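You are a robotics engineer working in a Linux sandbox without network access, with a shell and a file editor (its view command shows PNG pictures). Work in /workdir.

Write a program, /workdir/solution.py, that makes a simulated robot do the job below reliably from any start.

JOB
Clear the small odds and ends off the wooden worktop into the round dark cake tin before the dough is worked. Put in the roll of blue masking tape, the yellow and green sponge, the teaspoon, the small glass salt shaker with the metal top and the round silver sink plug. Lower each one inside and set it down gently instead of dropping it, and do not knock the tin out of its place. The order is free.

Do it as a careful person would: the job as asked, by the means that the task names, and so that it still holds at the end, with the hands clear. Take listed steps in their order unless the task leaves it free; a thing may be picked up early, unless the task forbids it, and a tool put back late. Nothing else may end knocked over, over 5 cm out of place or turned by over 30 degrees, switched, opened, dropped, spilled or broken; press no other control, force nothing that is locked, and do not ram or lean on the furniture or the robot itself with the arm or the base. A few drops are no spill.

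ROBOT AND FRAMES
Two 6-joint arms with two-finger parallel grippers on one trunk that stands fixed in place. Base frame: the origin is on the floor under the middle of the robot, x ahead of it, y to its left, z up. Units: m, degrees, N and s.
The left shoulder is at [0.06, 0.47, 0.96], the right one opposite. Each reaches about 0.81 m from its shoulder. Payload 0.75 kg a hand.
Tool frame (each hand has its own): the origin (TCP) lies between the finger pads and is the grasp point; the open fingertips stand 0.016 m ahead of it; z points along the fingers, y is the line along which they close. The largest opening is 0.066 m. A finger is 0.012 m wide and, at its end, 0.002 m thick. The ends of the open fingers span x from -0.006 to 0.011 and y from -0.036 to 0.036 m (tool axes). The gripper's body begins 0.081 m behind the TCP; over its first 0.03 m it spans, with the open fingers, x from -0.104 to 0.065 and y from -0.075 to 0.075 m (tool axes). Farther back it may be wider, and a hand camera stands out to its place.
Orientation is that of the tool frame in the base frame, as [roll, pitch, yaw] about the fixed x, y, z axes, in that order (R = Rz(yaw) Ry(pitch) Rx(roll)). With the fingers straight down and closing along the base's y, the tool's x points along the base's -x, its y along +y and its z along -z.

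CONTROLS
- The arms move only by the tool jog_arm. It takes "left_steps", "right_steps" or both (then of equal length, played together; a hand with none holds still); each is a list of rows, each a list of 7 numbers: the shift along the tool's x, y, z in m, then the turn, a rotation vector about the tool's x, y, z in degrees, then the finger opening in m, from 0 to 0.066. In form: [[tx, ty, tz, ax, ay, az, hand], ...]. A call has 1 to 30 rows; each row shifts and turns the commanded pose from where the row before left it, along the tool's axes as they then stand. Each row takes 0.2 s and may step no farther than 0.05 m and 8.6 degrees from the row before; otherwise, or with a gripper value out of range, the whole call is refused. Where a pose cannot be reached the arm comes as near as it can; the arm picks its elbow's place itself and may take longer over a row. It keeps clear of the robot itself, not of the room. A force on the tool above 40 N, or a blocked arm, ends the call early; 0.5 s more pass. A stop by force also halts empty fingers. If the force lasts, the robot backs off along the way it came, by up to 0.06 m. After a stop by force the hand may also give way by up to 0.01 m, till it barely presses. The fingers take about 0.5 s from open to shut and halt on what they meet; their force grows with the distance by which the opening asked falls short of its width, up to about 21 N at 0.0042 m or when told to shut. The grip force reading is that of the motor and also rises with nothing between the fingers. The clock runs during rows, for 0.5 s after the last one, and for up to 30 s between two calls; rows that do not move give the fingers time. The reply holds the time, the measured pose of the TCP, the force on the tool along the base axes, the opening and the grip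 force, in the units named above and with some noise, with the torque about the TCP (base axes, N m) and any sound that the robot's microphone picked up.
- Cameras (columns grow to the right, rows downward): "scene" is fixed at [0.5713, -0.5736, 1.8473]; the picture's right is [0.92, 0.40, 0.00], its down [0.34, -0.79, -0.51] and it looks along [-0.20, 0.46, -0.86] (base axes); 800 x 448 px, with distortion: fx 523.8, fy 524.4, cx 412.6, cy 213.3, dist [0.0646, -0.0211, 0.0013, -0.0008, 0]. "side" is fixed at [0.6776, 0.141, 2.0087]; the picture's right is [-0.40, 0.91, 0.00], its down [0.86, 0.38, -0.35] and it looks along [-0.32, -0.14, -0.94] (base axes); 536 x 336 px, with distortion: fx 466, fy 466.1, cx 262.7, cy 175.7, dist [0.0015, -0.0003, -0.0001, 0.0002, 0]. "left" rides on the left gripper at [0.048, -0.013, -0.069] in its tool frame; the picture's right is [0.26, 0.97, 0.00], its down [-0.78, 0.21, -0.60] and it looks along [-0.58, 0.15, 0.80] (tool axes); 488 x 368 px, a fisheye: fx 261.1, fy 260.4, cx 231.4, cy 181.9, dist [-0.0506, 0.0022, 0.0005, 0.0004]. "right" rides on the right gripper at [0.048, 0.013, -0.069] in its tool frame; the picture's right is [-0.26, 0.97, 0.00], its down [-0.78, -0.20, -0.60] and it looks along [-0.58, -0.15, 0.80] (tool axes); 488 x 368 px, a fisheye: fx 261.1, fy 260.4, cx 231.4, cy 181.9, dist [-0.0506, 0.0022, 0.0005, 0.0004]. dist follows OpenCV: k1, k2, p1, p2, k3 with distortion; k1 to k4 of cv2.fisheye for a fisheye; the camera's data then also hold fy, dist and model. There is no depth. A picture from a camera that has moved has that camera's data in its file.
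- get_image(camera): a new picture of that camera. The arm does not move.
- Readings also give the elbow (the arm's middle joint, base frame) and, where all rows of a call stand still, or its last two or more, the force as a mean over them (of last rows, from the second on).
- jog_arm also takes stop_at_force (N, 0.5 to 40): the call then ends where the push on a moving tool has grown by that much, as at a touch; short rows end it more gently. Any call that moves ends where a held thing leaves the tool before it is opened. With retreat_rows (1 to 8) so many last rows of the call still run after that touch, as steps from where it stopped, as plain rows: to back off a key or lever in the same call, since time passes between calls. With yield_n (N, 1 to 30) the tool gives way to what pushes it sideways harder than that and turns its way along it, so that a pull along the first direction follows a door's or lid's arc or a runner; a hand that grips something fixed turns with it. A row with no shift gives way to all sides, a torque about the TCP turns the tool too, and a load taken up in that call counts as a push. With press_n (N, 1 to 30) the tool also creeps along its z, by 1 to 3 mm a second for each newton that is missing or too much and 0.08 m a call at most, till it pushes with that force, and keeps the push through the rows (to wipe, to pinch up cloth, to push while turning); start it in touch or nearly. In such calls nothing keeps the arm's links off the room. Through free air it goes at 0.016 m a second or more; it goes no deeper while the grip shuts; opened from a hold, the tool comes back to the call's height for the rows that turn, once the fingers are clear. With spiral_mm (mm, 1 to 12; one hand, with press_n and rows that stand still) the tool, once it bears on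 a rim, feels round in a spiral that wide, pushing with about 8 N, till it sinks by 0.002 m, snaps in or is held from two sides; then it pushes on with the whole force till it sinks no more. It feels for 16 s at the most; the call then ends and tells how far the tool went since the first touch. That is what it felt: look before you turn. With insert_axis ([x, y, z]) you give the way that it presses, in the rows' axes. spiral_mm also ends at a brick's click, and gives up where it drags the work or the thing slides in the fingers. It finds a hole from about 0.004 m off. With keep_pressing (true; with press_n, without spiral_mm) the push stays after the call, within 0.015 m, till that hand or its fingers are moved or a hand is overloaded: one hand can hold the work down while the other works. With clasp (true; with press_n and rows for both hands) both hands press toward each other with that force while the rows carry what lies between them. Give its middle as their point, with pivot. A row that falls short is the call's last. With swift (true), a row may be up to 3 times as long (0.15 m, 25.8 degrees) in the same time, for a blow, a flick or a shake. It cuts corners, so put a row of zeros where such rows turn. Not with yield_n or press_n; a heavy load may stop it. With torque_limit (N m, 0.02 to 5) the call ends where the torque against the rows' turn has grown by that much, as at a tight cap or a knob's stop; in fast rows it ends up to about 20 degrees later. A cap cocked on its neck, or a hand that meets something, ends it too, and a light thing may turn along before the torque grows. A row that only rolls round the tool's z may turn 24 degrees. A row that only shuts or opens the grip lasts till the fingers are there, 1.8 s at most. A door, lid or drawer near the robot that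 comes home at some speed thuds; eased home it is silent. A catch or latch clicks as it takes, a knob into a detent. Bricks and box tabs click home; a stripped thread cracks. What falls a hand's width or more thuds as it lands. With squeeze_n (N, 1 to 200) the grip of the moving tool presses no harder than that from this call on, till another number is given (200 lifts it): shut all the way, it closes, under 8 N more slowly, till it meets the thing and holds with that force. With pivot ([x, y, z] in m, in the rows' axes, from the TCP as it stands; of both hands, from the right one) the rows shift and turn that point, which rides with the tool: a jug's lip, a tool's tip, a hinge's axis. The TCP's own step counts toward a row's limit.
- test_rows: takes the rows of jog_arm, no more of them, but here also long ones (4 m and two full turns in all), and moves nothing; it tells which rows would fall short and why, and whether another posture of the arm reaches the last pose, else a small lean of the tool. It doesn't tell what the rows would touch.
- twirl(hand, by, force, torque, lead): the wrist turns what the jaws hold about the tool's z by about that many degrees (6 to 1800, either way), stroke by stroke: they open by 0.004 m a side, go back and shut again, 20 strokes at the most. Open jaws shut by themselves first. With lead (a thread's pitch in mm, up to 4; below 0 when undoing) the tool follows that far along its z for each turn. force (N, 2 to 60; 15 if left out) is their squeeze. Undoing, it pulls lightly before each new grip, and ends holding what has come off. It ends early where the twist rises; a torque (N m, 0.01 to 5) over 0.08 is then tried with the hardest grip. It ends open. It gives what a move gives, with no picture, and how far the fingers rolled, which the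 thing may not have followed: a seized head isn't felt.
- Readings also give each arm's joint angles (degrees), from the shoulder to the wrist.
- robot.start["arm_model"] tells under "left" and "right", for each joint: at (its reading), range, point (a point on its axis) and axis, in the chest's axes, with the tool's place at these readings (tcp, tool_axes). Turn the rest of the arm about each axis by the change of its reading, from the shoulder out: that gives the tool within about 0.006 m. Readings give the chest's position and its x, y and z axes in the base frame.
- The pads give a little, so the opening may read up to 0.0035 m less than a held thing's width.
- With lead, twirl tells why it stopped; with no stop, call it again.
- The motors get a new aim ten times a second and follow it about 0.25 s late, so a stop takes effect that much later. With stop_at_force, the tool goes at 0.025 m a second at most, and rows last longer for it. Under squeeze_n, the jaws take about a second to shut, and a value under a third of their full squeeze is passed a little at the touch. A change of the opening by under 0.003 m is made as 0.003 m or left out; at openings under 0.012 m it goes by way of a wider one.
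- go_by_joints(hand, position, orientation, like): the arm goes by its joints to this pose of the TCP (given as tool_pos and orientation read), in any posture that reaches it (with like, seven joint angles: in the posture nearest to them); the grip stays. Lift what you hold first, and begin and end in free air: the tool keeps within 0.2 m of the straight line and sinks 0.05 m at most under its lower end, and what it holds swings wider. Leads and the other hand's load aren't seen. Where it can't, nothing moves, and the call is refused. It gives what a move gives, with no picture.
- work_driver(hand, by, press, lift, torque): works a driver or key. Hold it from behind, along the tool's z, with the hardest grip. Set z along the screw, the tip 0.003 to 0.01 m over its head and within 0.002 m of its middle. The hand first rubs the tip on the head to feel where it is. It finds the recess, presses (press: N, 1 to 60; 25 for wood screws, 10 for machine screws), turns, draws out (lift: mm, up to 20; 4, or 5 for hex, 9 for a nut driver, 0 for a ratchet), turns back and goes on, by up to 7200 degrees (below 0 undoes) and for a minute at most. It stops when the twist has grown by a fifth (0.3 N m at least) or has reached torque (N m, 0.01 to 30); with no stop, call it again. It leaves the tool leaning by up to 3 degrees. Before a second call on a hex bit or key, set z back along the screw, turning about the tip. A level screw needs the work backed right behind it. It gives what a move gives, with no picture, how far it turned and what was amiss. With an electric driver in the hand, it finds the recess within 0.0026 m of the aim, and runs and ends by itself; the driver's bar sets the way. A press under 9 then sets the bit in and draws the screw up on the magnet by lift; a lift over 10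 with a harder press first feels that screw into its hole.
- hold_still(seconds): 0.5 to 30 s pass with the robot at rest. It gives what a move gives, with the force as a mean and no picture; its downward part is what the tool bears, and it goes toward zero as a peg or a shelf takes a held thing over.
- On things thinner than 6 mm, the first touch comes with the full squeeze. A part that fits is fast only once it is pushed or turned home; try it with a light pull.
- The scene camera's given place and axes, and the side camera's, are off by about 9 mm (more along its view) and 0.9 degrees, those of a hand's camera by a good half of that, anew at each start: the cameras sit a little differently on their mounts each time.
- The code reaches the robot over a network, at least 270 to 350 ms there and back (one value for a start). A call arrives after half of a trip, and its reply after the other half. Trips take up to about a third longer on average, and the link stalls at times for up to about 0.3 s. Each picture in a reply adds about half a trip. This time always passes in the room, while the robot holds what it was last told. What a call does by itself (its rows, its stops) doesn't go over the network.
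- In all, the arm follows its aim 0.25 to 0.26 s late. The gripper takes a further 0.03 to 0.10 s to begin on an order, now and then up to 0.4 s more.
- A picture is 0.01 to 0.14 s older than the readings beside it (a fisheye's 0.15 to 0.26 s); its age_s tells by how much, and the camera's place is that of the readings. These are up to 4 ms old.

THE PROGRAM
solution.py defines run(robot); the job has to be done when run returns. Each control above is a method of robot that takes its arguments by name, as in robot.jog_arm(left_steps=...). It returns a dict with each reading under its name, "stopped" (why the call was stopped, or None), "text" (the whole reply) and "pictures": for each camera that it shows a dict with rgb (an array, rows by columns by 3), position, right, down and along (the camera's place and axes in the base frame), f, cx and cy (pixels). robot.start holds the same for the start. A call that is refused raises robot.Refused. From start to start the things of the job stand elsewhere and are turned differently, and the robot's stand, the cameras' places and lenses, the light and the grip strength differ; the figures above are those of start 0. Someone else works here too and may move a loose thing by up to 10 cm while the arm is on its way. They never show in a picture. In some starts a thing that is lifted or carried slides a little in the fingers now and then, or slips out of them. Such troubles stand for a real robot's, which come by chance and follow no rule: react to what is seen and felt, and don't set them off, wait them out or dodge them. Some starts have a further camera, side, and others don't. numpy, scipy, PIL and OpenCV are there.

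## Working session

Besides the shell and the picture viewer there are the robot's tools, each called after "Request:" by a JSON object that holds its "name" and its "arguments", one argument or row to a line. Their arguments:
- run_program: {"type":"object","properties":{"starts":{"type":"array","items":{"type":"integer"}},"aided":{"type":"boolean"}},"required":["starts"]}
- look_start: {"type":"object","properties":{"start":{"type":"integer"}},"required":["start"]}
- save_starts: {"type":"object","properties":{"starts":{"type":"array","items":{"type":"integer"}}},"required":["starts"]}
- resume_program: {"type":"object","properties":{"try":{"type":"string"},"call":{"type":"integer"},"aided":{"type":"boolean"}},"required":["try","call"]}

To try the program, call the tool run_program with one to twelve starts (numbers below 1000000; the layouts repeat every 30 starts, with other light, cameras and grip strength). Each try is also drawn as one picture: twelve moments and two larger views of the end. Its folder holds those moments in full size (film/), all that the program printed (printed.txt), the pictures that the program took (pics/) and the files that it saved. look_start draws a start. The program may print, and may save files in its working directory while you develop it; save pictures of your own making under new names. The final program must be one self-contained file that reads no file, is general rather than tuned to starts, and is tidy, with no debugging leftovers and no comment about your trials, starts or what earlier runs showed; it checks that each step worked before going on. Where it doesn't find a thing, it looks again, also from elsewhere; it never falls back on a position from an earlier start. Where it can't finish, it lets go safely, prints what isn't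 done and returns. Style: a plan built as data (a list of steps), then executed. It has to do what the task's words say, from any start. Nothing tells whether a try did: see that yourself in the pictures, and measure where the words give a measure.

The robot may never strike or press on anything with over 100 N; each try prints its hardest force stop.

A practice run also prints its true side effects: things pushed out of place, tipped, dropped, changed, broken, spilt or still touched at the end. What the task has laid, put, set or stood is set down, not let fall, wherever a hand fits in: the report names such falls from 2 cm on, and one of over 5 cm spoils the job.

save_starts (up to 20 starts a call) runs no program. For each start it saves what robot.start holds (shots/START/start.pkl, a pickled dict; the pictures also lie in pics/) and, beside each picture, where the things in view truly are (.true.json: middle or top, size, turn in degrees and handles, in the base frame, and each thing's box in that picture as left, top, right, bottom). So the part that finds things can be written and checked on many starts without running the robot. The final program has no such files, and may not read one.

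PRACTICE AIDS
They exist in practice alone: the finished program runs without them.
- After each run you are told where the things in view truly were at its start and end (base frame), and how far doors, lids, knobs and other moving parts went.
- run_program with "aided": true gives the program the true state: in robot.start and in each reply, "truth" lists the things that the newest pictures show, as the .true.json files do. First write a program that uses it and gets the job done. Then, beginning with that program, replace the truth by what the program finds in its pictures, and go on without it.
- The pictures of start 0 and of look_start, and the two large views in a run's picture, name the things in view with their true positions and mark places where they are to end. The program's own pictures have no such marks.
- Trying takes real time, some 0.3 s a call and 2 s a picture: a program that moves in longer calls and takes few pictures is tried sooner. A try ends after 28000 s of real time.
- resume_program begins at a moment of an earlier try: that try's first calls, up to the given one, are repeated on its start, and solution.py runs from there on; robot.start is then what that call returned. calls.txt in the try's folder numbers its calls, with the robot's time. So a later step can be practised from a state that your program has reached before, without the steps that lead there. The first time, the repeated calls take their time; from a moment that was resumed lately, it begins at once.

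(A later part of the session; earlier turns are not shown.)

View /workdir/v/ends.png

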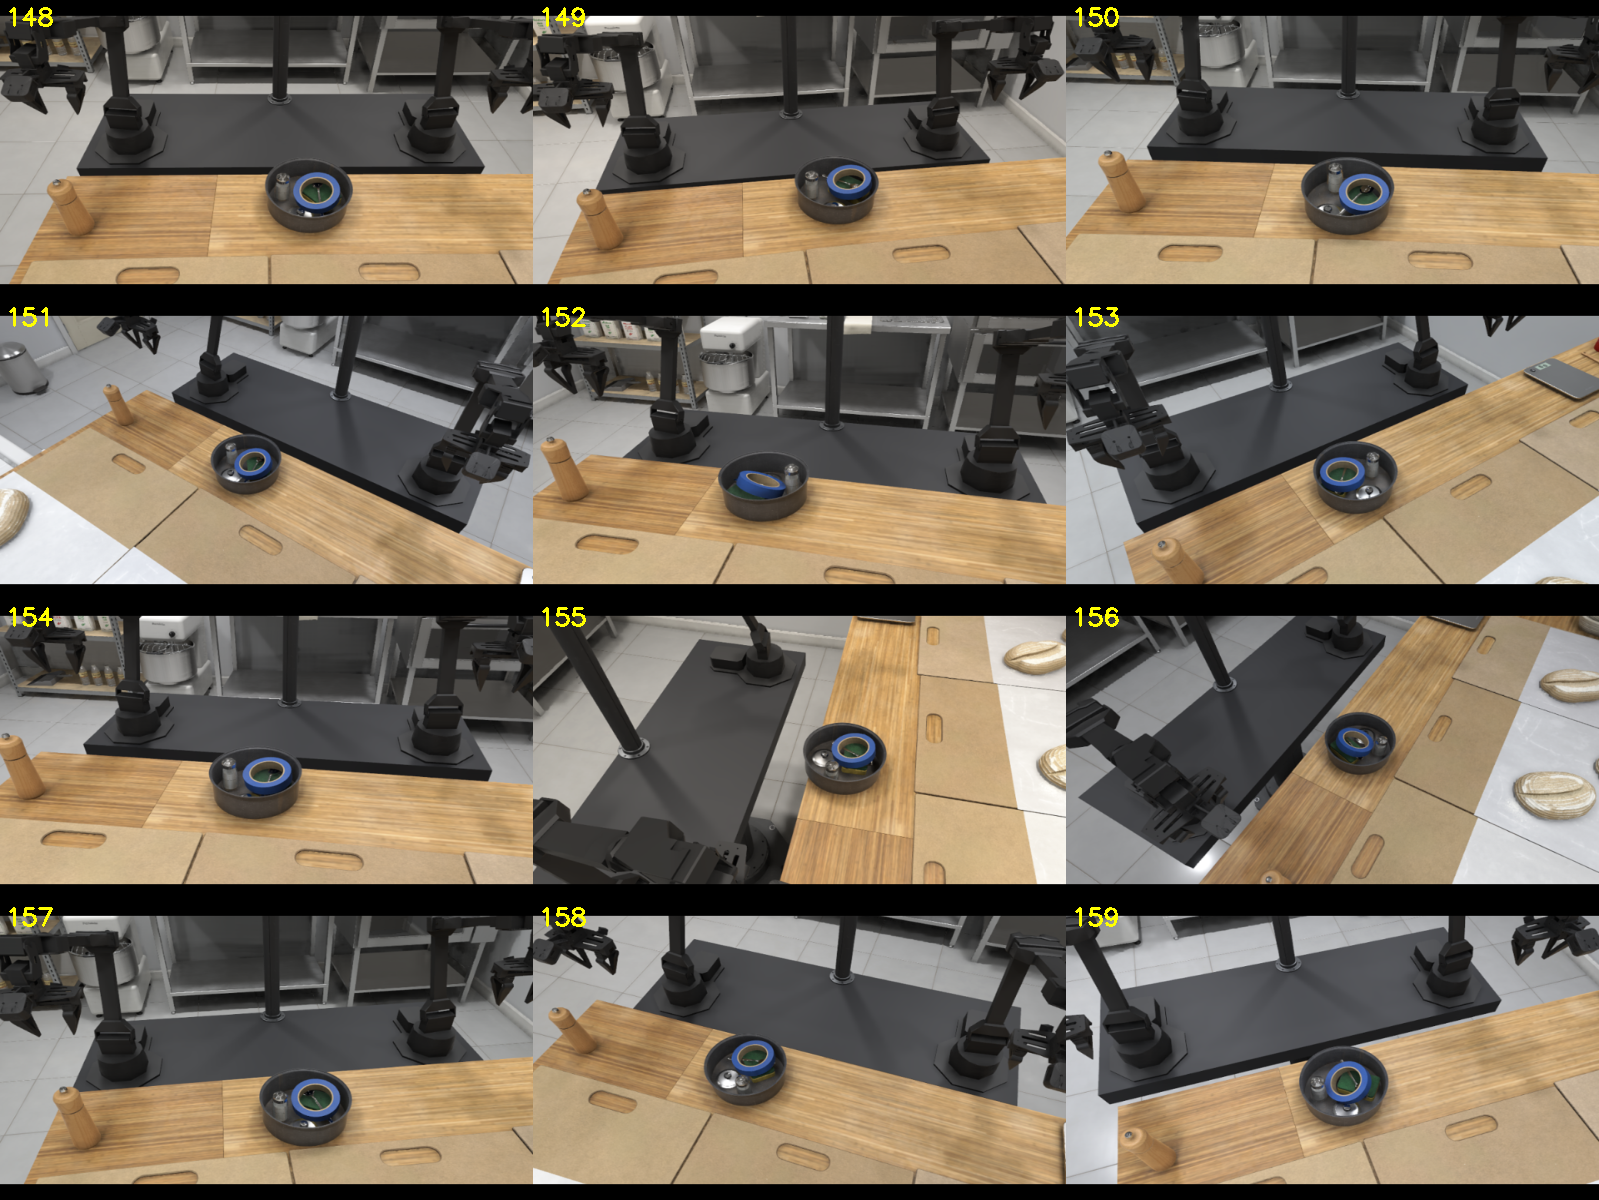

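Request:
{"name": "run_program", "arguments": {
  "starts": [168,169,170,171,172,173,174,175,176,177,178,179]
}}

```text
start 168: the program ran to its end; ended at 649 s after 226 calls; force stops 0; side effects: none; picture: runs/035_start168/film.png
truly, at the start (base frame, m): masking tape middle [0.447, 0.325, 0.912], turned 11.0 degrees; cake tin middle [0.39, -0.139, 0.937], turned 69.0 degrees; sponge middle [0.465, -0.352, 0.916]; teaspoon middle [0.417, 0.054, 0.907], turned 5.0 degrees; salt shaker middle [0.339, 0.254, 0.944], turned 163.0 degrees; plug middle [0.365, -0.463, 0.913], turned -147.0 degrees; kitchen scale tare button middle [0.309, 0.705, 0.919], slid to -0.0 (shut 0.0, open 0.002); kitchen scale middle [0.395, 0.76, 0.909], turned -90.0 degrees
truly, at the end (base frame, m): masking tape middle [0.356, -0.133, 0.954], turned -61.0 degrees; cake tin middle [0.39, -0.139, 0.937], turned 69.0 degrees; sponge middle [0.354, -0.128, 0.92]; teaspoon middle [0.374, -0.16, 0.937], turned 89.0 degrees; salt shaker middle [0.452, -0.118, 0.948], turned 135.0 degrees; plug middle [0.423, -0.183, 0.917], turned -114.0 degrees; salt mill middle [0.45, -0.58, 0.99], turned -90.0 degrees; kitchen scale tare button middle [0.309, 0.705, 0.919], slid to -0.0 (shut 0.0, open 0.002); kitchen scale middle [0.395, 0.76, 0.909], turned -90.0 degrees
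truly, parts that move: kitchen scale tare button slides from 0 (shut) to 2 (open) mm: -0 at the start, -0 to -0 on the way, -0 at the end; top tool unit drawer slides from 0 (shut) to 475 (open) mm: 0 at the start, 0 to 0 on the way, 0 at the end; right pantry cupboard door turns from 0 (shut) to 108 (open) degrees: 0 at the start, 0 to 0 on the way, 0 at the end; left pantry cupboard door turns from 0 (shut) to 108 (open) degrees: 0 at the start, 0 to 0 on the way, 0 at the end; second tool unit drawer slides from 0 (shut) to 475 (open) mm: 0 at the start, 0 to 0 on the way, 0 at the end
plug: right hand, into the tin
sponge: right hand, into the tin
teaspoon: left hand, to a handier place
teaspoon: right hand, to a handier place
teaspoon: left hand, to a handier place
teaspoon: right hand, into the tin
salt shaker: left hand, to a handier place
salt shaker: right hand, into the tin
masking tape: left hand, into the tin
All five things have been set down in the tin.

start 169: the program ran to its end; ended at 561 s after 208 calls; force stops 0; side effects: none; picture: runs/035_start169/film.png
truly, at the start (base frame, m): masking tape middle [0.447, 0.445, 0.912], turned 122.0 degrees; cake tin middle [0.38, -0.059, 0.937], turned -64.0 degrees; sponge middle [0.469, -0.32, 0.916]; teaspoon middle [0.376, 0.222, 0.907], turned -3.0 degrees; salt shaker middle [0.292, 0.126, 0.944], turned -121.0 degrees; plug middle [0.338, -0.297, 0.913], turned 147.0 degrees
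truly, at the end (base frame, m): masking tape middle [0.374, -0.065, 0.948], turned 47.0 degrees; cake tin middle [0.381, -0.058, 0.937], turned -63.0 degrees; sponge middle [0.347, -0.077, 0.92]; teaspoon middle [0.37, -0.088, 0.937], turned 132.0 degrees; salt shaker middle [0.407, 0.003, 0.948], turned -121.0 degrees; plug middle [0.436, -0.068, 0.917], turned 162.0 degrees; salt mill middle [0.45, -0.53, 0.99], turned -90.0 degrees; kitchen scale tare button middle [0.309, 0.755, 0.919], slid to -0.0 (shut 0.0, open 0.002); kitchen scale middle [0.395, 0.81, 0.909], turned -90.0 degrees
truly, parts that move: kitchen scale tare button slides from 0 (shut) to 2 (open) mm: -0 at the start, -0 to -0 on the way, -0 at the end; right pantry cupboard door turns from 0 (shut) to 108 (open) degrees: 0 at the start, 0 to 0 on the way, 0 at the end; left pantry cupboard door turns from 0 (shut) to 108 (open) degrees: 0 at the start, 0 to 0 on the way, 0 at the end
plug: right hand, into the tin
sponge: right hand, into the tin
teaspoon: left hand, into the tin
salt shaker: right hand, into the tin
masking tape: left hand, into the tin
Setback: the load has left the left hand
masking tape: left hand, into the tin
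All five things have been set down in the tin.

start 170: the program ran to its end; ended at 560 s after 207 calls; force stops 0; side effects: none; picture: runs/035_start170/film.png
truly, at the start (base frame, m): masking tape middle [0.409, 0.276, 0.912], turned 151.0 degrees; cake tin middle [0.41, -0.139, 0.937], turned 174.0 degrees; sponge middle [0.434, -0.438, 0.916]; teaspoon middle [0.439, 0.039, 0.907], turned 23.0 degrees; salt shaker middle [0.331, 0.133, 0.944], turned -144.0 degrees; plug middle [0.312, -0.325, 0.913], turned -63.0 degrees; kitchen scale tare button middle [0.309, 0.705, 0.919], slid to -0.0 (shut 0.0, open 0.002); kitchen scale middle [0.395, 0.76, 0.909], turned -90.0 degrees
truly, at the end (base frame, m): masking tape middle [0.379, -0.139, 0.952], turned -149.0 degrees; cake tin middle [0.41, -0.139, 0.937], turned 174.0 degrees; sponge middle [0.376, -0.129, 0.92]; teaspoon middle [0.384, -0.143, 0.939], turned 82.0 degrees; salt shaker middle [0.474, -0.118, 0.948], turned 170.0 degrees; plug middle [0.442, -0.181, 0.917], turned -103.0 degrees; salt mill middle [0.45, -0.58, 0.99], turned -90.0 degrees; kitchen scale tare button middle [0.309, 0.705, 0.919], slid to -0.0 (shut 0.0, open 0.002); kitchen scale middle [0.395, 0.76, 0.909], turned -90.0 degrees
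truly, parts that move: kitchen scale tare button slides from 0 (shut) to 2 (open) mm: -0 at the start, -0 to -0 on the way, -0 at the end; top tool unit drawer slides from 0 (shut) to 475 (open) mm: 0 at the start, 0 to 0 on the way, 0 at the end; right pantry cupboard door turns from 0 (shut) to 108 (open) degrees: 0 at the start, 0 to 0 on the way, 0 at the end; left pantry cupboard door turns from 0 (shut) to 108 (open) degrees: 0 at the start, 0 to 0 on the way, 0 at the end; second tool unit drawer slides from 0 (shut) to 475 (open) mm: 0 at the start, 0 to 0 on the way, 0 at the end
plug: right hand, into the tin
plug: right hand, into the tin
sponge: right hand, into the tin
teaspoon: right hand, into the tin
salt shaker: right hand, into the tin
masking tape: left hand, to a handier place
masking tape: right hand, into the tin
All five things have been set down in the tin.

start 171: the program ran to its end; ended at 528 s after 188 calls; force stops 0; side effects: none; picture: runs/035_start171/film.png
truly, at the start (base frame, m): masking tape middle [0.42, 0.406, 0.912], turned -96.0 degrees; cake tin middle [0.418, -0.036, 0.937], turned -178.0 degrees; sponge middle [0.473, -0.376, 0.916]; teaspoon middle [0.467, 0.15, 0.907], turned 36.0 degrees; salt shaker middle [0.307, 0.281, 0.944], turned 11.0 degrees; plug middle [0.365, -0.328, 0.913], turned -169.0 degrees
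truly, at the end (base frame, m): masking tape middle [0.422, -0.006, 0.95], turned -138.0 degrees; cake tin middle [0.418, -0.036, 0.937], turned -178.0 degrees; sponge middle [0.407, 0.0, 0.92]; teaspoon middle [0.425, -0.009, 0.936], turned 169.0 degrees; salt shaker middle [0.413, -0.098, 0.948], turned -5.0 degrees; plug middle [0.472, -0.056, 0.917], turned -155.0 degrees; salt mill middle [0.45, -0.53, 0.99], turned -90.0 degrees; kitchen scale tare button middle [0.309, 0.755, 0.919], slid to -0.0 (shut 0.0, open 0.002); kitchen scale middle [0.395, 0.81, 0.909], turned -90.0 degrees
truly, parts that move: kitchen scale tare button slides from 0 (shut) to 2 (open) mm: -0 at the start, -0 to -0 on the way, -0 at the end; right pantry cupboard door turns from 0 (shut) to 108 (open) degrees: 0 at the start, 0 to 0 on the way, 0 at the end; left pantry cupboard door turns from 0 (shut) to 108 (open) degrees: 0 at the start, 0 to 0 on the way, 0 at the end; top tool unit drawer slides from 0 (shut) to 475 (open) mm: 0 at the start, 0 to 0 on the way, 0 at the end
plug: right hand, into the tin
sponge: right hand, into the tin
teaspoon: left hand, into the tin
teaspoon: left hand, to a handier place
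teaspoon: left hand, into the tin
salt shaker: left hand, into the tin
masking tape: left hand, into the tin
All five things have been set down in the tin.

start 172: the program ran to its end; ended at 470 s after 174 calls; force stops 0; side effects: none; picture: runs/035_start172/film.png
truly, at the start (base frame, m): masking tape middle [0.422, 0.393, 0.912], turned 129.0 degrees; cake tin middle [0.383, -0.134, 0.937], turned 8.0 degrees; sponge middle [0.466, -0.44, 0.916]; teaspoon middle [0.425, 0.11, 0.907], turned -103.0 degrees; salt shaker middle [0.348, 0.026, 0.944], turned -41.0 degrees; plug middle [0.328, -0.427, 0.913], turned -165.0 degrees; kitchen scale tare button middle [0.309, 0.705, 0.919], slid to -0.0 (shut 0.0, open 0.002); kitchen scale middle [0.395, 0.76, 0.909], turned -90.0 degrees; salt mill middle [0.45, -0.58, 0.99], turned -90.0 degrees
truly, at the end (base frame, m): masking tape middle [0.396, -0.113, 0.952], turned 103.0 degrees; cake tin middle [0.383, -0.134, 0.937], turned 9.0 degrees; sponge middle [0.414, -0.111, 0.92]; teaspoon middle [0.396, -0.118, 0.938], turned -45.0 degrees; salt shaker middle [0.362, -0.196, 0.948], turned 139.0 degrees; plug middle [0.332, -0.122, 0.917], turned -104.0 degrees; salt mill middle [0.45, -0.58, 0.99], turned -90.0 degrees; kitchen scale tare button middle [0.309, 0.705, 0.919], slid to -0.0 (shut 0.0, open 0.002); kitchen scale middle [0.395, 0.76, 0.909], turned -90.0 degrees
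truly, parts that move: kitchen scale tare button slides from 0 (shut) to 2 (open) mm: -0 at the start, -0 to -0 on the way, -0 at the end; top tool unit drawer slides from 0 (shut) to 475 (open) mm: 0 at the start, 0 to 0 on the way, 0 at the end
plug: right hand, into the tin
sponge: right hand, into the tin
teaspoon: left hand, into the tin
salt shaker: right hand, into the tin
masking tape: left hand, into the tin
All five things have been set down in the tin.

start 173: the program ran to its end; ended at 790 s after 274 calls; force stops 0; side effects: none; picture: runs/035_start173/film.png
truly, at the start (base frame, m): masking tape middle [0.406, 0.372, 0.912], turned -36.0 degrees; cake tin middle [0.433, -0.04, 0.937], turned -90.0 degrees; sponge middle [0.441, -0.402, 0.916]; teaspoon middle [0.455, 0.162, 0.907], turned 55.0 degrees; salt shaker middle [0.348, 0.121, 0.944], turned 149.0 degrees; plug middle [0.359, -0.199, 0.913], turned 79.0 degrees
truly, at the end (base frame, m): masking tape middle [0.406, -0.052, 0.939], turned -60.0 degrees; cake tin middle [0.433, -0.04, 0.937], turned -90.0 degrees; sponge middle [0.404, -0.008, 0.92]; teaspoon middle [0.426, -0.06, 0.914], turned 167.0 degrees; salt shaker middle [0.487, 0.007, 0.948], turned 134.0 degrees; plug middle [0.482, -0.059, 0.917], turned 86.0 degrees; salt mill middle [0.45, -0.53, 0.99], turned -90.0 degrees; kitchen scale tare button middle [0.309, 0.755, 0.919], slid to -0.0 (shut 0.0, open 0.002); kitchen scale middle [0.395, 0.81, 0.909], turned -90.0 degrees
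truly, parts that move: kitchen scale tare button slides from 0 (shut) to 2 (open) mm: -0 at the start, -0 to -0 on the way, -0 at the end; right pantry cupboard door turns from 0 (shut) to 108 (open) degrees: 0 at the start, 0 to 0 on the way, 0 at the end; top tool unit drawer slides from 0 (shut) to 475 (open) mm: 0 at the start, 0 to 0 on the way, 0 at the end; left pantry cupboard door turns from 0 (shut) to 108 (open) degrees: 0 at the start, 0 to 0 on the way, 0 at the end
plug: right hand, into the tin
plug: right hand, into the tin
plug: right hand, into the tin
sponge: right hand, into the tin
Setback: the load has left the right hand
teaspoon: left hand, into the tin
salt shaker: right hand, into the tin
masking tape: left hand, into the tin
Setback: the load has left the left hand
masking tape: left hand, into the tin
Not done: the sponge slipped over the tin and was not set down

start 174: the program ran to its end; ended at 466 s after 176 calls; force stops 0; side effects: none; picture: runs/035_start174/film.png
truly, at the start (base frame, m): masking tape middle [0.464, 0.302, 0.912], turned -178.0 degrees; cake tin middle [0.413, -0.044, 0.937], turned -4.0 degrees; sponge middle [0.472, -0.302, 0.916]; teaspoon middle [0.361, 0.134, 0.907], turned 167.0 degrees; salt shaker middle [0.317, 0.263, 0.944], turned -20.0 degrees; plug middle [0.331, -0.368, 0.913], turned -33.0 degrees
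truly, at the end (base frame, m): masking tape middle [0.407, -0.065, 0.952], turned 130.0 degrees; cake tin middle [0.411, -0.045, 0.937], turned -4.0 degrees; sponge middle [0.389, -0.083, 0.92]; teaspoon middle [0.408, -0.071, 0.939], turned 153.0 degrees; salt shaker middle [0.395, 0.012, 0.948], turned -36.0 degrees; plug middle [0.451, -0.026, 0.917], turned -18.0 degrees; salt mill middle [0.45, -0.53, 0.99], turned -90.0 degrees; kitchen scale tare button middle [0.309, 0.755, 0.919], slid to -0.0 (shut 0.0, open 0.002); kitchen scale middle [0.395, 0.81, 0.909], turned -90.0 degrees
truly, parts that move: kitchen scale tare button slides from 0 (shut) to 2 (open) mm: -0 at the start, -0 to -0 on the way, -0 at the end; right pantry cupboard door turns from 0 (shut) to 108 (open) degrees: 0 at the start, 0 to 0 on the way, 0 at the end; left pantry cupboard door turns from 0 (shut) to 108 (open) degrees: 0 at the start, 0 to 0 on the way, 0 at the end
plug: right hand, into the tin
sponge: right hand, into the tin
teaspoon: left hand, into the tin
teaspoon: left hand, into the tin
salt shaker: left hand, into the tin
masking tape: left hand, into the tin
All five things have been set down in the tin.

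start 175: the program ran to its end; ended at 787 s after 287 calls; force stops 0; side effects: salt shaker was dropped, not set down; picture: runs/035_start175/film.png
truly, at the start (base frame, m): masking tape middle [0.429, 0.454, 0.912], turned 98.0 degrees; cake tin middle [0.402, -0.012, 0.937], turned 10.0 degrees; sponge middle [0.469, -0.259, 0.916]; teaspoon middle [0.447, 0.219, 0.907], turned 2.0 degrees; salt shaker middle [0.335, 0.205, 0.944], turned -158.0 degrees; plug middle [0.356, -0.391, 0.913], turned -50.0 degrees
truly, at the end (base frame, m): masking tape middle [0.394, -0.002, 0.965], turned 52.0 degrees; cake tin middle [0.392, -0.023, 0.937], turned 7.0 degrees; sponge middle [0.383, 0.019, 0.92]; teaspoon middle [0.371, 0.005, 0.94], turned 70.0 degrees; salt shaker middle [0.441, -0.023, 0.938], turned -120.0 degrees; plug middle [0.441, -0.053, 0.917], turned 12.0 degrees; salt mill middle [0.45, -0.53, 0.99], turned -90.0 degrees; kitchen scale tare button middle [0.309, 0.755, 0.919], slid to -0.0 (shut 0.0, open 0.002); kitchen scale middle [0.395, 0.81, 0.909], turned -90.0 degrees
truly, parts that move: kitchen scale tare button slides from 0 (shut) to 2 (open) mm: -0 at the start, -0 to -0 on the way, -0 at the end; right pantry cupboard door turns from 0 (shut) to 108 (open) degrees: 0 at the start, 0 to 0 on the way, 0 at the end; left pantry cupboard door turns from 0 (shut) to 108 (open) degrees: 0 at the start, 0 to 0 on the way, 0 at the end; top tool unit drawer slides from 0 (shut) to 475 (open) mm: 0 at the start, 0 to 0 on the way, 0 at the end; second tool unit drawer slides from 0 (shut) to 475 (open) mm: 0 at the start, 0 to 0 on the way, 0 at the end
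plug: right hand, into the tin
plug: right hand, into the tin
sponge: right hand, into the tin
teaspoon: left hand, into the tin
Setback: the load has left the left hand
teaspoon: left hand, to a handier place
teaspoon: left hand, into the tin
salt shaker: left hand, into the tin
salt shaker: left hand, into the tin
Setback: the load has left the left hand
masking tape: left hand, into the tin
Not done: the salt shaker slipped over the tin and was not set down

start 176: the program ran to its end; ended at 792 s after 281 calls; force stops 0; side effects: none; picture: runs/035_start176/film.png
truly, at the start (base frame, m): masking tape middle [0.389, 0.314, 0.912], turned 146.0 degrees; cake tin middle [0.38, -0.142, 0.937], turned -97.0 degrees; sponge middle [0.452, -0.482, 0.916]; teaspoon middle [0.459, 0.067, 0.907], turned -87.0 degrees; salt shaker middle [0.385, 0.166, 0.944], turned 88.0 degrees; plug middle [0.478, -0.361, 0.913], turned -142.0 degrees; kitchen scale tare button middle [0.309, 0.705, 0.919], slid to -0.0 (shut 0.0, open 0.002); kitchen scale middle [0.395, 0.76, 0.909], turned -90.0 degrees
truly, at the end (base frame, m): masking tape middle [0.344, -0.141, 0.949], turned 91.0 degrees; cake tin middle [0.38, -0.142, 0.937], turned -97.0 degrees; sponge middle [0.342, -0.163, 0.92]; teaspoon middle [0.337, -0.138, 0.936], turned -74.0 degrees; salt shaker middle [0.43, -0.155, 0.948], turned 17.0 degrees; plug middle [0.389, -0.091, 0.917], turned -110.0 degrees; salt mill middle [0.45, -0.58, 0.99], turned -90.0 degrees; kitchen scale tare button middle [0.309, 0.705, 0.919], slid to -0.0 (shut 0.0, open 0.002); kitchen scale middle [0.395, 0.76, 0.909], turned -90.0 degrees
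truly, parts that move: kitchen scale tare button slides from 0 (shut) to 2 (open) mm: -0 at the start, -0 to -0 on the way, -0 at the end; top tool unit drawer slides from 0 (shut) to 475 (open) mm: 0 at the start, 0 to 0 on the way, 0 at the end; left pantry cupboard door turns from 0 (shut) to 108 (open) degrees: 0 at the start, 0 to 0 on the way, 0 at the end; right pantry cupboard door turns from 0 (shut) to 108 (open) degrees: 0 at the start, 0 to 0 on the way, 0 at the end; second tool unit drawer slides from 0 (shut) to 475 (open) mm: 0 at the start, 0 to 0 on the way, 0 at the end
plug: right hand, into the tin
Setback: the load has left the right hand
plug: right hand, into the tin
sponge: right hand, into the tin
teaspoon: left hand, to a handier place
teaspoon: right hand, into the tin
salt shaker: right hand, into the tin
Setback: the load has left the right hand
salt shaker: right hand, into the tin
masking tape: left hand, into the tin
All five things have been set down in the tin.

start 177: the program ran to its end; ended at 591 s after 214 calls; force stops 0; side effects: none; picture: runs/035_start177/film.png
truly, at the start (base frame, m): masking tape middle [0.396, 0.456, 0.912], turned 102.0 degrees; cake tin middle [0.483, 0.01, 0.937], turned -90.0 degrees; sponge middle [0.52, -0.176, 0.916]; teaspoon middle [0.514, 0.221, 0.907], turned 109.0 degrees; salt shaker middle [0.363, 0.252, 0.944], turned 131.0 degrees; plug middle [0.426, -0.322, 0.913], turned 108.0 degrees; salt mill middle [0.5, -0.48, 0.99], turned -90.0 degrees
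truly, at the end (base frame, m): masking tape middle [0.496, 0.034, 0.952], turned 54.0 degrees; cake tin middle [0.483, 0.01, 0.937], turned -90.0 degrees; sponge middle [0.49, 0.043, 0.92]; teaspoon middle [0.505, 0.032, 0.937], turned 156.0 degrees; salt shaker middle [0.454, -0.041, 0.948], turned 116.0 degrees; plug middle [0.524, -0.031, 0.917], turned 123.0 degrees; salt mill middle [0.5, -0.48, 0.99], turned -90.0 degrees
truly, parts that move: kitchen scale tare button slides from 0 (shut) to 2 (open) mm: -0 at the start, -0 to -0 on the way, -0 at the end; right pantry cupboard door turns from 0 (shut) to 108 (open) degrees: 0 at the start, 0 to 0 on the way, 0 at the end; top tool unit drawer slides from 0 (shut) to 475 (open) mm: 0 at the start, 0 to 0 on the way, 0 at the end; second tool unit drawer slides from 0 (shut) to 475 (open) mm: 0 at the start, 0 to 0 on the way, 0 at the end
plug: right hand, to a handier place
plug: left hand, into the tin
sponge: right hand, into the tin
teaspoon: left hand, into the tin
salt shaker: left hand, into the tin
masking tape: left hand, into the tin
All five things have been set down in the tin.

start 178: the program ran to its end; ended at 455 s after 163 calls; force stops 0; side effects: none; picture: runs/035_start178/film.png
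truly, at the start (base frame, m): masking tape middle [0.384, 0.438, 0.912], turned 16.0 degrees; cake tin middle [0.378, 0.05, 0.937], turned -160.0 degrees; sponge middle [0.471, -0.16, 0.916]; teaspoon middle [0.427, 0.298, 0.907], turned 41.0 degrees; salt shaker middle [0.315, 0.267, 0.944], turned -148.0 degrees; plug middle [0.433, -0.267, 0.913], turned 146.0 degrees; salt mill middle [0.45, -0.48, 0.99], turned -90.0 degrees
truly, at the end (base frame, m): masking tape middle [0.381, 0.068, 0.95], turned -29.0 degrees; cake tin middle [0.378, 0.05, 0.937], turned -160.0 degrees; sponge middle [0.368, 0.082, 0.92]; teaspoon middle [0.383, 0.075, 0.938], turned -177.0 degrees; salt shaker middle [0.357, -0.012, 0.948], turned -178.0 degrees; plug middle [0.429, 0.03, 0.917], turned 160.0 degrees; salt mill middle [0.45, -0.48, 0.99], turned -90.0 degrees; kitchen scale tare button middle [0.309, 0.805, 0.919], slid to -0.0 (shut 0.0, open 0.002); kitchen scale middle [0.395, 0.86, 0.909], turned -90.0 degrees
truly, parts that move: kitchen scale tare button slides from 0 (shut) to 2 (open) mm: -0 at the start, -0 to -0 on the way, -0 at the end; right pantry cupboard door turns from 0 (shut) to 108 (open) degrees: 0 at the start, 0 to 0 on the way, 0 at the end; left pantry cupboard door turns from 0 (shut) to 108 (open) degrees: 0 at the start, 0 to 0 on the way, 0 at the end; top tool unit drawer slides from 0 (shut) to 475 (open) mm: 0 at the start, 0 to 0 on the way, 0 at the end
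plug: right hand, into the tin
sponge: right hand, into the tin
teaspoon: left hand, into the tin
salt shaker: left hand, into the tin
masking tape: left hand, into the tin
All five things have been set down in the tin.

start 179: the program ran to its end; ended at 581 s after 215 calls; force stops 0; side effects: none; picture: runs/035_start179/film.png
truly, at the start (base frame, m): masking tape middle [0.438, 0.499, 0.912], turned 49.0 degrees; cake tin middle [0.373, 0.058, 0.937], turned 77.0 degrees; sponge middle [0.391, -0.34, 0.916]; teaspoon middle [0.471, 0.254, 0.907], turned 161.0 degrees; salt shaker middle [0.376, 0.363, 0.944], turned -79.0 degrees; plug middle [0.346, -0.234, 0.913], turned 58.0 degrees; salt mill middle [0.45, -0.48, 0.99], turned -90.0 degrees
truly, at the end (base frame, m): masking tape middle [0.359, 0.081, 0.952], turned -25.0 degrees; cake tin middle [0.365, 0.053, 0.937], turned 75.0 degrees; sponge middle [0.345, 0.086, 0.92]; teaspoon middle [0.36, 0.086, 0.939], turned -165.0 degrees; salt shaker middle [0.35, -0.007, 0.948], turned -125.0 degrees; plug middle [0.416, 0.035, 0.917], turned 53.0 degrees; salt mill middle [0.45, -0.48, 0.99], turned -90.0 degrees; kitchen scale tare button middle [0.309, 0.805, 0.919], slid to -0.0 (shut 0.0, open 0.002); kitchen scale middle [0.395, 0.86, 0.909], turned -90.0 degrees
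truly, parts that move: kitchen scale tare button slides from 0 (shut) to 2 (open) mm: -0 at the start, -0 to -0 on the way, -0 at the end; top tool unit drawer slides from 0 (shut) to 475 (open) mm: 0 at the start, 0 to 0 on the way, 0 at the end; right pantry cupboard door turns from 0 (shut) to 108 (open) degrees: 0 at the start, 0 to 0 on the way, 0 at the end
plug: right hand, into the tin
plug: right hand, into the tin
Setback: the load has left the right hand
plug: right hand, into the tin
sponge: right hand, into the tin
teaspoon: left hand, into the tin
salt shaker: left hand, into the tin
masking tape: left hand, into the tin
masking tape: left hand, into the tin
masking tape: left hand, into the tin
All five things have been set down in the tin.
```

View /workdir/runs/035_start175/film.png

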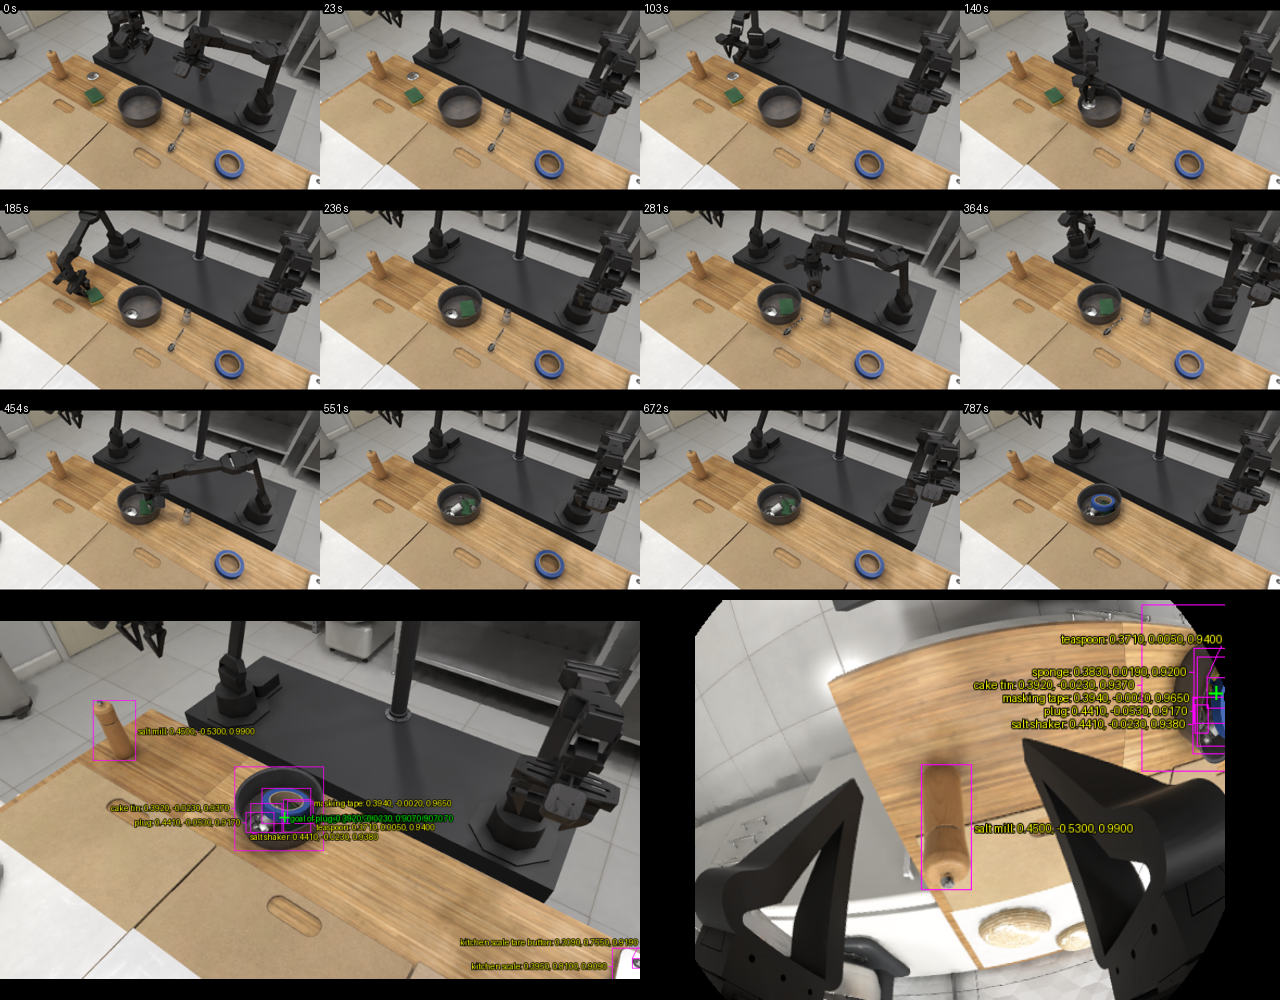

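View /workdir/runs/035_start173/film.png

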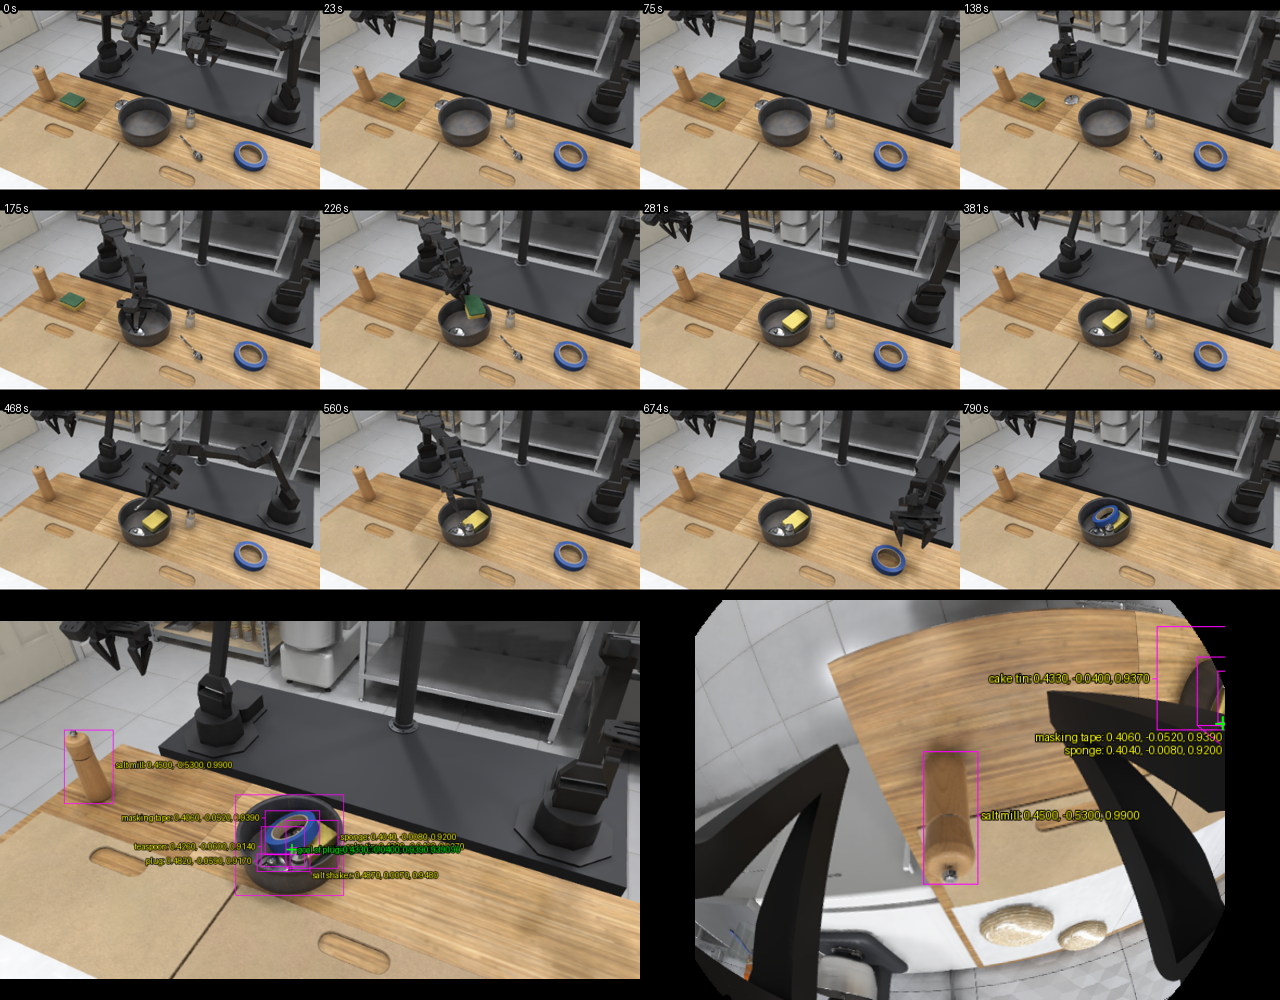

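```bash
cd /workdir; for s in 173 175; do echo == $s; awk '{printf "%s:%s%s ", $1,$2,($4=="get_image"?"i":"")}' runs/035_start$s/calls.txt; echo; ls runs/035_start$s/pics | grep png | tr '\n' ' ' | sed 's/.png//g'; echo; done
```

```text
== 173
1:1.7 2:2.1i 3:4.8 4:5.2i 5:7.9 6:8.3i 7:11.3 8:11.7i 9:13.9 10:14.2i 11:16.9 12:17.3i 13:20.1 14:20.4i 15:23.4 16:23.7i 17:24.4i 18:24.9i 19:59.9 20:60.3i 21:65.5 22:69.8 23:70.2i 24:74.7 25:108.8 26:109.1i 27:111.7 28:112.1i 29:125.5 30:125.9i 31:138.2 32:138.7i 33:141.3 34:141.6i 35:143.2 36:143.5i 37:145.3 38:147.9 39:149.8 40:151.2 41:153.1 42:157.6 43:157.9i 44:160.1 45:160.5i 46:162.5 47:162.9i 48:165.8 49:166.2i 50:168.8 51:171.3 52:172.7 53:174.0 54:175.3 55:176.5 56:179.3 57:182.8 58:184.3 59:186.2 60:200.7 61:201.1i 62:203.5 63:203.8i 64:206.8 65:208.5 66:211.5 67:213.5 68:220.4 69:226.1 70:226.4i 71:228.7 72:229.0i 73:232.2 74:232.5i 75:235.8 76:236.1i 77:239.2 78:239.5i 79:242.7 80:245.2 81:247.8 82:250.2 83:251.7 84:256.8 85:257.2i 86:260.1 87:260.4i 88:263.1 89:263.5i 90:266.2 91:266.5i 92:271.1 93:271.4i 94:274.2 95:274.6i 96:277.2 97:277.6i 98:280.2 99:280.6i 100:281.0i 101:281.5i 102:317.3 103:317.6i 104:320.8 105:321.1i 106:324.1 107:324.5i 108:328.0 109:328.5i 110:334.4 111:334.8i 112:337.8 113:338.1i 114:340.9 115:341.4i 116:344.9 117:345.3i 118:345.8i 119:346.3i 120:381.4 121:381.8i 122:384.4 123:384.7i 124:387.4 125:387.8i 126:390.6 127:390.9i 128:395.9 129:396.3i 130:399.0 131:399.3i 132:401.9 133:402.3i 134:405.2 135:405.5i 136:406.2i 137:406.7i 138:441.4 139:442.0i 140:444.6 141:445.0i 142:446.7 143:448.8 144:450.6 145:452.1 146:453.9 147:460.9 148:468.0 149:470.8 150:471.2i 151:473.0 152:473.4i 153:476.0 154:477.8 155:479.0 156:480.3 157:481.5 158:483.8 159:486.7 160:488.1 161:490.8 162:500.8 163:504.2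 164:510.5 165:510.8i 166:513.6 167:513.9i 168:515.5 169:515.9i 170:517.8 171:521.4 172:523.1 173:524.5 174:526.4 175:530.5 176:530.9i 177:533.7 178:534.0i 179:536.7 180:537.0i 181:538.6 182:539.0i 183:540.6 184:540.9i 185:543.6 186:546.0 187:547.9 188:549.1 189:550.4 190:553.3 191:556.8 192:558.2 193:560.0 194:568.2 195:575.1 196:577.1 197:577.5i 198:579.9 199:580.3i 200:582.0 201:584.4 202:586.6 203:588.0 204:589.9 205:592.5 206:593.8 207:596.0 208:598.5 209:600.2 210:607.1 211:609.1 212:609.5i 213:612.4 214:612.8i 215:615.4 216:615.7i 217:618.3 218:618.6i 219:623.0 220:623.4i 221:626.4 222:626.7i 223:629.5 224:629.8i 225:632.5 226:632.9i 227:633.4i 228:634.0i 229:666.6 230:673.7 231:675.3 232:675.7i 233:678.1 234:678.6i 235:680.2 236:682.7 237:684.6 238:686.1 239:688.0 240:694.5 241:694.8i 242:696.5 243:696.8i 244:699.6 245:701.9 246:703.2 247:704.5 248:705.8 249:707.1 250:709.8 251:713.0 252:714.5 253:717.2 254:724.1 255:727.7 256:728.1i 257:731.1 258:731.5i 259:734.3 260:734.8i 261:738.2 262:738.6i 263:743.8 264:744.1i 265:747.3 266:747.6i 267:750.5 268:750.9i 269:754.6 270:754.9i 271:755.5i 272:756.0i 273:788.2 274:790.3 
000_left 000_right 000_scene 000_side 002_right 004_right 007_right 010_right 012_left 015_left 017_left 020_left 021_scene 022_side 025_left 029_right 034_right 036_right 039_right 042_right 044_right 046_right 055_right 057_right 059_right 061_right 077_right 079_right 088_right 090_right 092_right 094_right 097_right 105_right 107_right 109_right 111_right 114_left 116_left 118_left 120_left 121_scene 122_side 125_right 127_right 129_right 131_right 134_left 136_left 138_left 140_left 141_scene 142_side 145_left 147_left 149_left 151_left 153_right 155_right 158_right 160_right 161_scene 162_side 165_left 167_left 177_left 179_left 193_right 195_right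 197_right 205_right 207_right 209_right 211_right 213_right 227_left 229_left 243_left 245_left 247_left 249_left 252_right 254_right 256_right 258_right 259_scene 260_side 265_left 267_left 274_left 276_left 290_left 292_left 294_left 296_left 298_right 301_right 303_right 305_right 306_scene 307_side 
== 175
1:1.7 2:2.0i 3:4.8 4:5.1i 5:7.8 6:8.1i 7:11.0 8:11.5i 9:13.6 10:13.9i 11:16.6 12:16.9i 13:19.6 14:20.0i 15:22.9 16:23.2i 17:23.8i 18:24.3i 19:58.5 20:58.8i 21:63.2 22:66.0 23:66.3i 24:69.4 25:102.6 26:103.0i 27:105.4 28:105.7i 29:118.3 30:118.6i 31:121.1 32:121.4i 33:122.8 34:123.2i 35:124.8 36:127.0 37:129.0 38:130.4 39:132.3 40:138.3 41:138.6i 42:140.2 43:140.5i 44:143.1 45:145.6 46:147.2 47:148.4 48:149.6 49:150.8 50:152.1 51:154.1 52:157.7 53:159.1 54:160.9 55:174.3 56:174.6i 57:177.0 58:177.3i 59:179.9 60:182.0 61:184.8 62:186.6 63:192.5 64:192.9i 65:194.5 66:194.8i 67:197.4 68:199.8 69:201.7 70:202.9 71:204.1 72:205.3 73:206.6 74:209.2 75:213.0 76:217.8 77:219.6 78:219.9i 79:235.6 80:240.3 81:240.6i 82:243.2 83:243.5i 84:245.2 85:245.5i 86:247.2 87:249.2 88:250.5 89:251.7 90:253.5 91:254.9 92:256.7 93:263.6 94:267.8 95:270.0 96:272.4 97:274.1 98:280.9 99:284.5 100:284.9i 101:287.6 102:287.9i 103:290.5 104:290.8i 105:293.4 106:293.7i 107:298.1 108:298.4i 109:301.2 110:301.5i 111:304.1 112:304.4i 113:307.0 114:307.4i 115:307.8i 116:308.3i 117:344.1 118:344.4i 119:347.4 120:347.7i 121:350.5 122:350.8i 123:354.4 124:354.9i 125:360.7 126:361.0i 127:364.0 128:364.3i 129:367.1 130:367.4i 131:371.0 132:371.4i 133:371.9i 134:372.3i 135:404.5 136:411.4 137:413.8 138:414.1i 139:428.9 140:431.9 141:432.2i 142:434.0 143:436.4 144:436.7i 145:439.1 146:440.9 147:442.2 148:444.0 149:448.7 150:449.0i 151:450.6 152:450.9i 153:453.5 154:455.4 155:456.8 156:458.0 157:459.2 158:461.2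 159:464.1 160:465.5 161:467.1 162:478.0 163:480.0 164:480.3i 165:482.8 166:483.1i 167:484.7 168:485.1i 169:491.8 170:492.1i 171:495.0 172:495.3i 173:497.3 174:497.6i 175:499.3 176:499.6i 177:501.3 178:505.3 179:506.9 180:508.4 181:510.2 182:514.1 183:515.4 184:517.6 185:520.0 186:521.7 187:526.7 188:527.0i 189:529.8 190:530.1i 191:532.7 192:533.0i 193:535.8 194:536.1i 195:540.7 196:541.0i 197:543.6 198:543.9i 199:546.5 200:546.9i 201:549.6 202:550.0i 203:550.6i 204:551.0i 205:585.4 206:585.8i 207:588.6 208:588.9i 209:591.5 210:591.8i 211:594.4 212:594.7i 213:599.1 214:599.4i 215:602.2 216:602.5i 217:605.1 218:605.4i 219:608.0 220:608.3i 221:608.8i 222:609.3i 223:645.0 224:645.4i 225:648.2 226:648.5i 227:651.3 228:651.7i 229:655.1 230:655.4i 231:661.2 232:661.5i 233:664.5 234:664.8i 235:667.6 236:668.0i 237:671.5 238:671.9i 239:672.3i 240:672.8i 241:705.0 242:711.9 243:713.1 244:713.5i 245:715.9 246:716.2i 247:717.8 248:718.1i 249:719.7 250:722.2 251:724.0 252:725.5 253:727.3 254:733.5 255:733.8i 256:736.2 257:736.6i 258:739.0 259:739.3i 260:741.9 261:743.9 262:745.3 263:746.5 264:747.8 265:749.0 266:751.2 267:754.2 268:755.7 269:757.5 270:762.5 271:762.8i 272:765.4 273:765.7i 274:768.3 275:768.6i 276:771.5 277:771.8i 278:776.4 279:776.7i 280:779.3 281:779.6i 282:782.2 283:782.6i 284:785.4 285:785.7i 286:786.2i 287:786.6i 
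000_left 000_right 000_scene 000_side 002_right 004_right 007_right 010_right 012_left 015_left 017_left 020_left 021_scene 022_side 025_left 029_right 033_right 035_right 038_right 040_right 042_right 051_right 054_right 070_right 072_right 079_right 081_right 096_right 100_left 102_left 104_left 122_left 124_left 126_left 128_left 131_right 133_right 135_right 137_right 138_scene 139_side 142_left 144_left 146_left 148_left 150_right 153_right 155_right 157_right 158_scene 159_side 164_left 168_left 171_left 177_left 179_left 193_left 195_left 197_left 199_left 201_left 203_left 205_left 218_left 220_left 223_left 225_left 227_right 229_right 231_right 233_right 234_scene 235_side 238_left 240_left 242_left 244_left 246_right 248_right 250_right 252_right 253_scene 254_side 257_left 259_left 261_left 263_left 265_right 267_right 269_right 271_right 272_scene 273_side 278_left 280_left 282_left 289_left 291_left 293_left 306_left 308_left 310_left 312_left 314_right 316_right 318_right 320_right 321_scene 322_side 
```

```bash
cd /workdir; python - <<'EOF'
import cv2,numpy as np
def sheet(run,names,out,cols=4):
    ims=[]
    for n in names:
        im=cv2.imread(f'runs/{run}/pics/{n}.png'); im=cv2.resize(im,(400,302)); cv2.putText(im,n,(5,20),0,.6,(0,255,255),2); ims.append(im)
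    cv2.imwrite(f'v/{out}.png',np.vstack([np.hstack(ims[i:i+cols]) for i in range(0,len(ims),cols)]))
sheet('035_start175','193_left 195_left 197_left 199_left 201_left 203_left 205_left 218_left 227_right 257_left 265_right 235_side'.split(),'a')
sheet('035_start173','079_right 088_right 090_right 092_right 094_right 097_right 105_right 114_left'.split(),'b')
EOF
```

```text
(no output)
```

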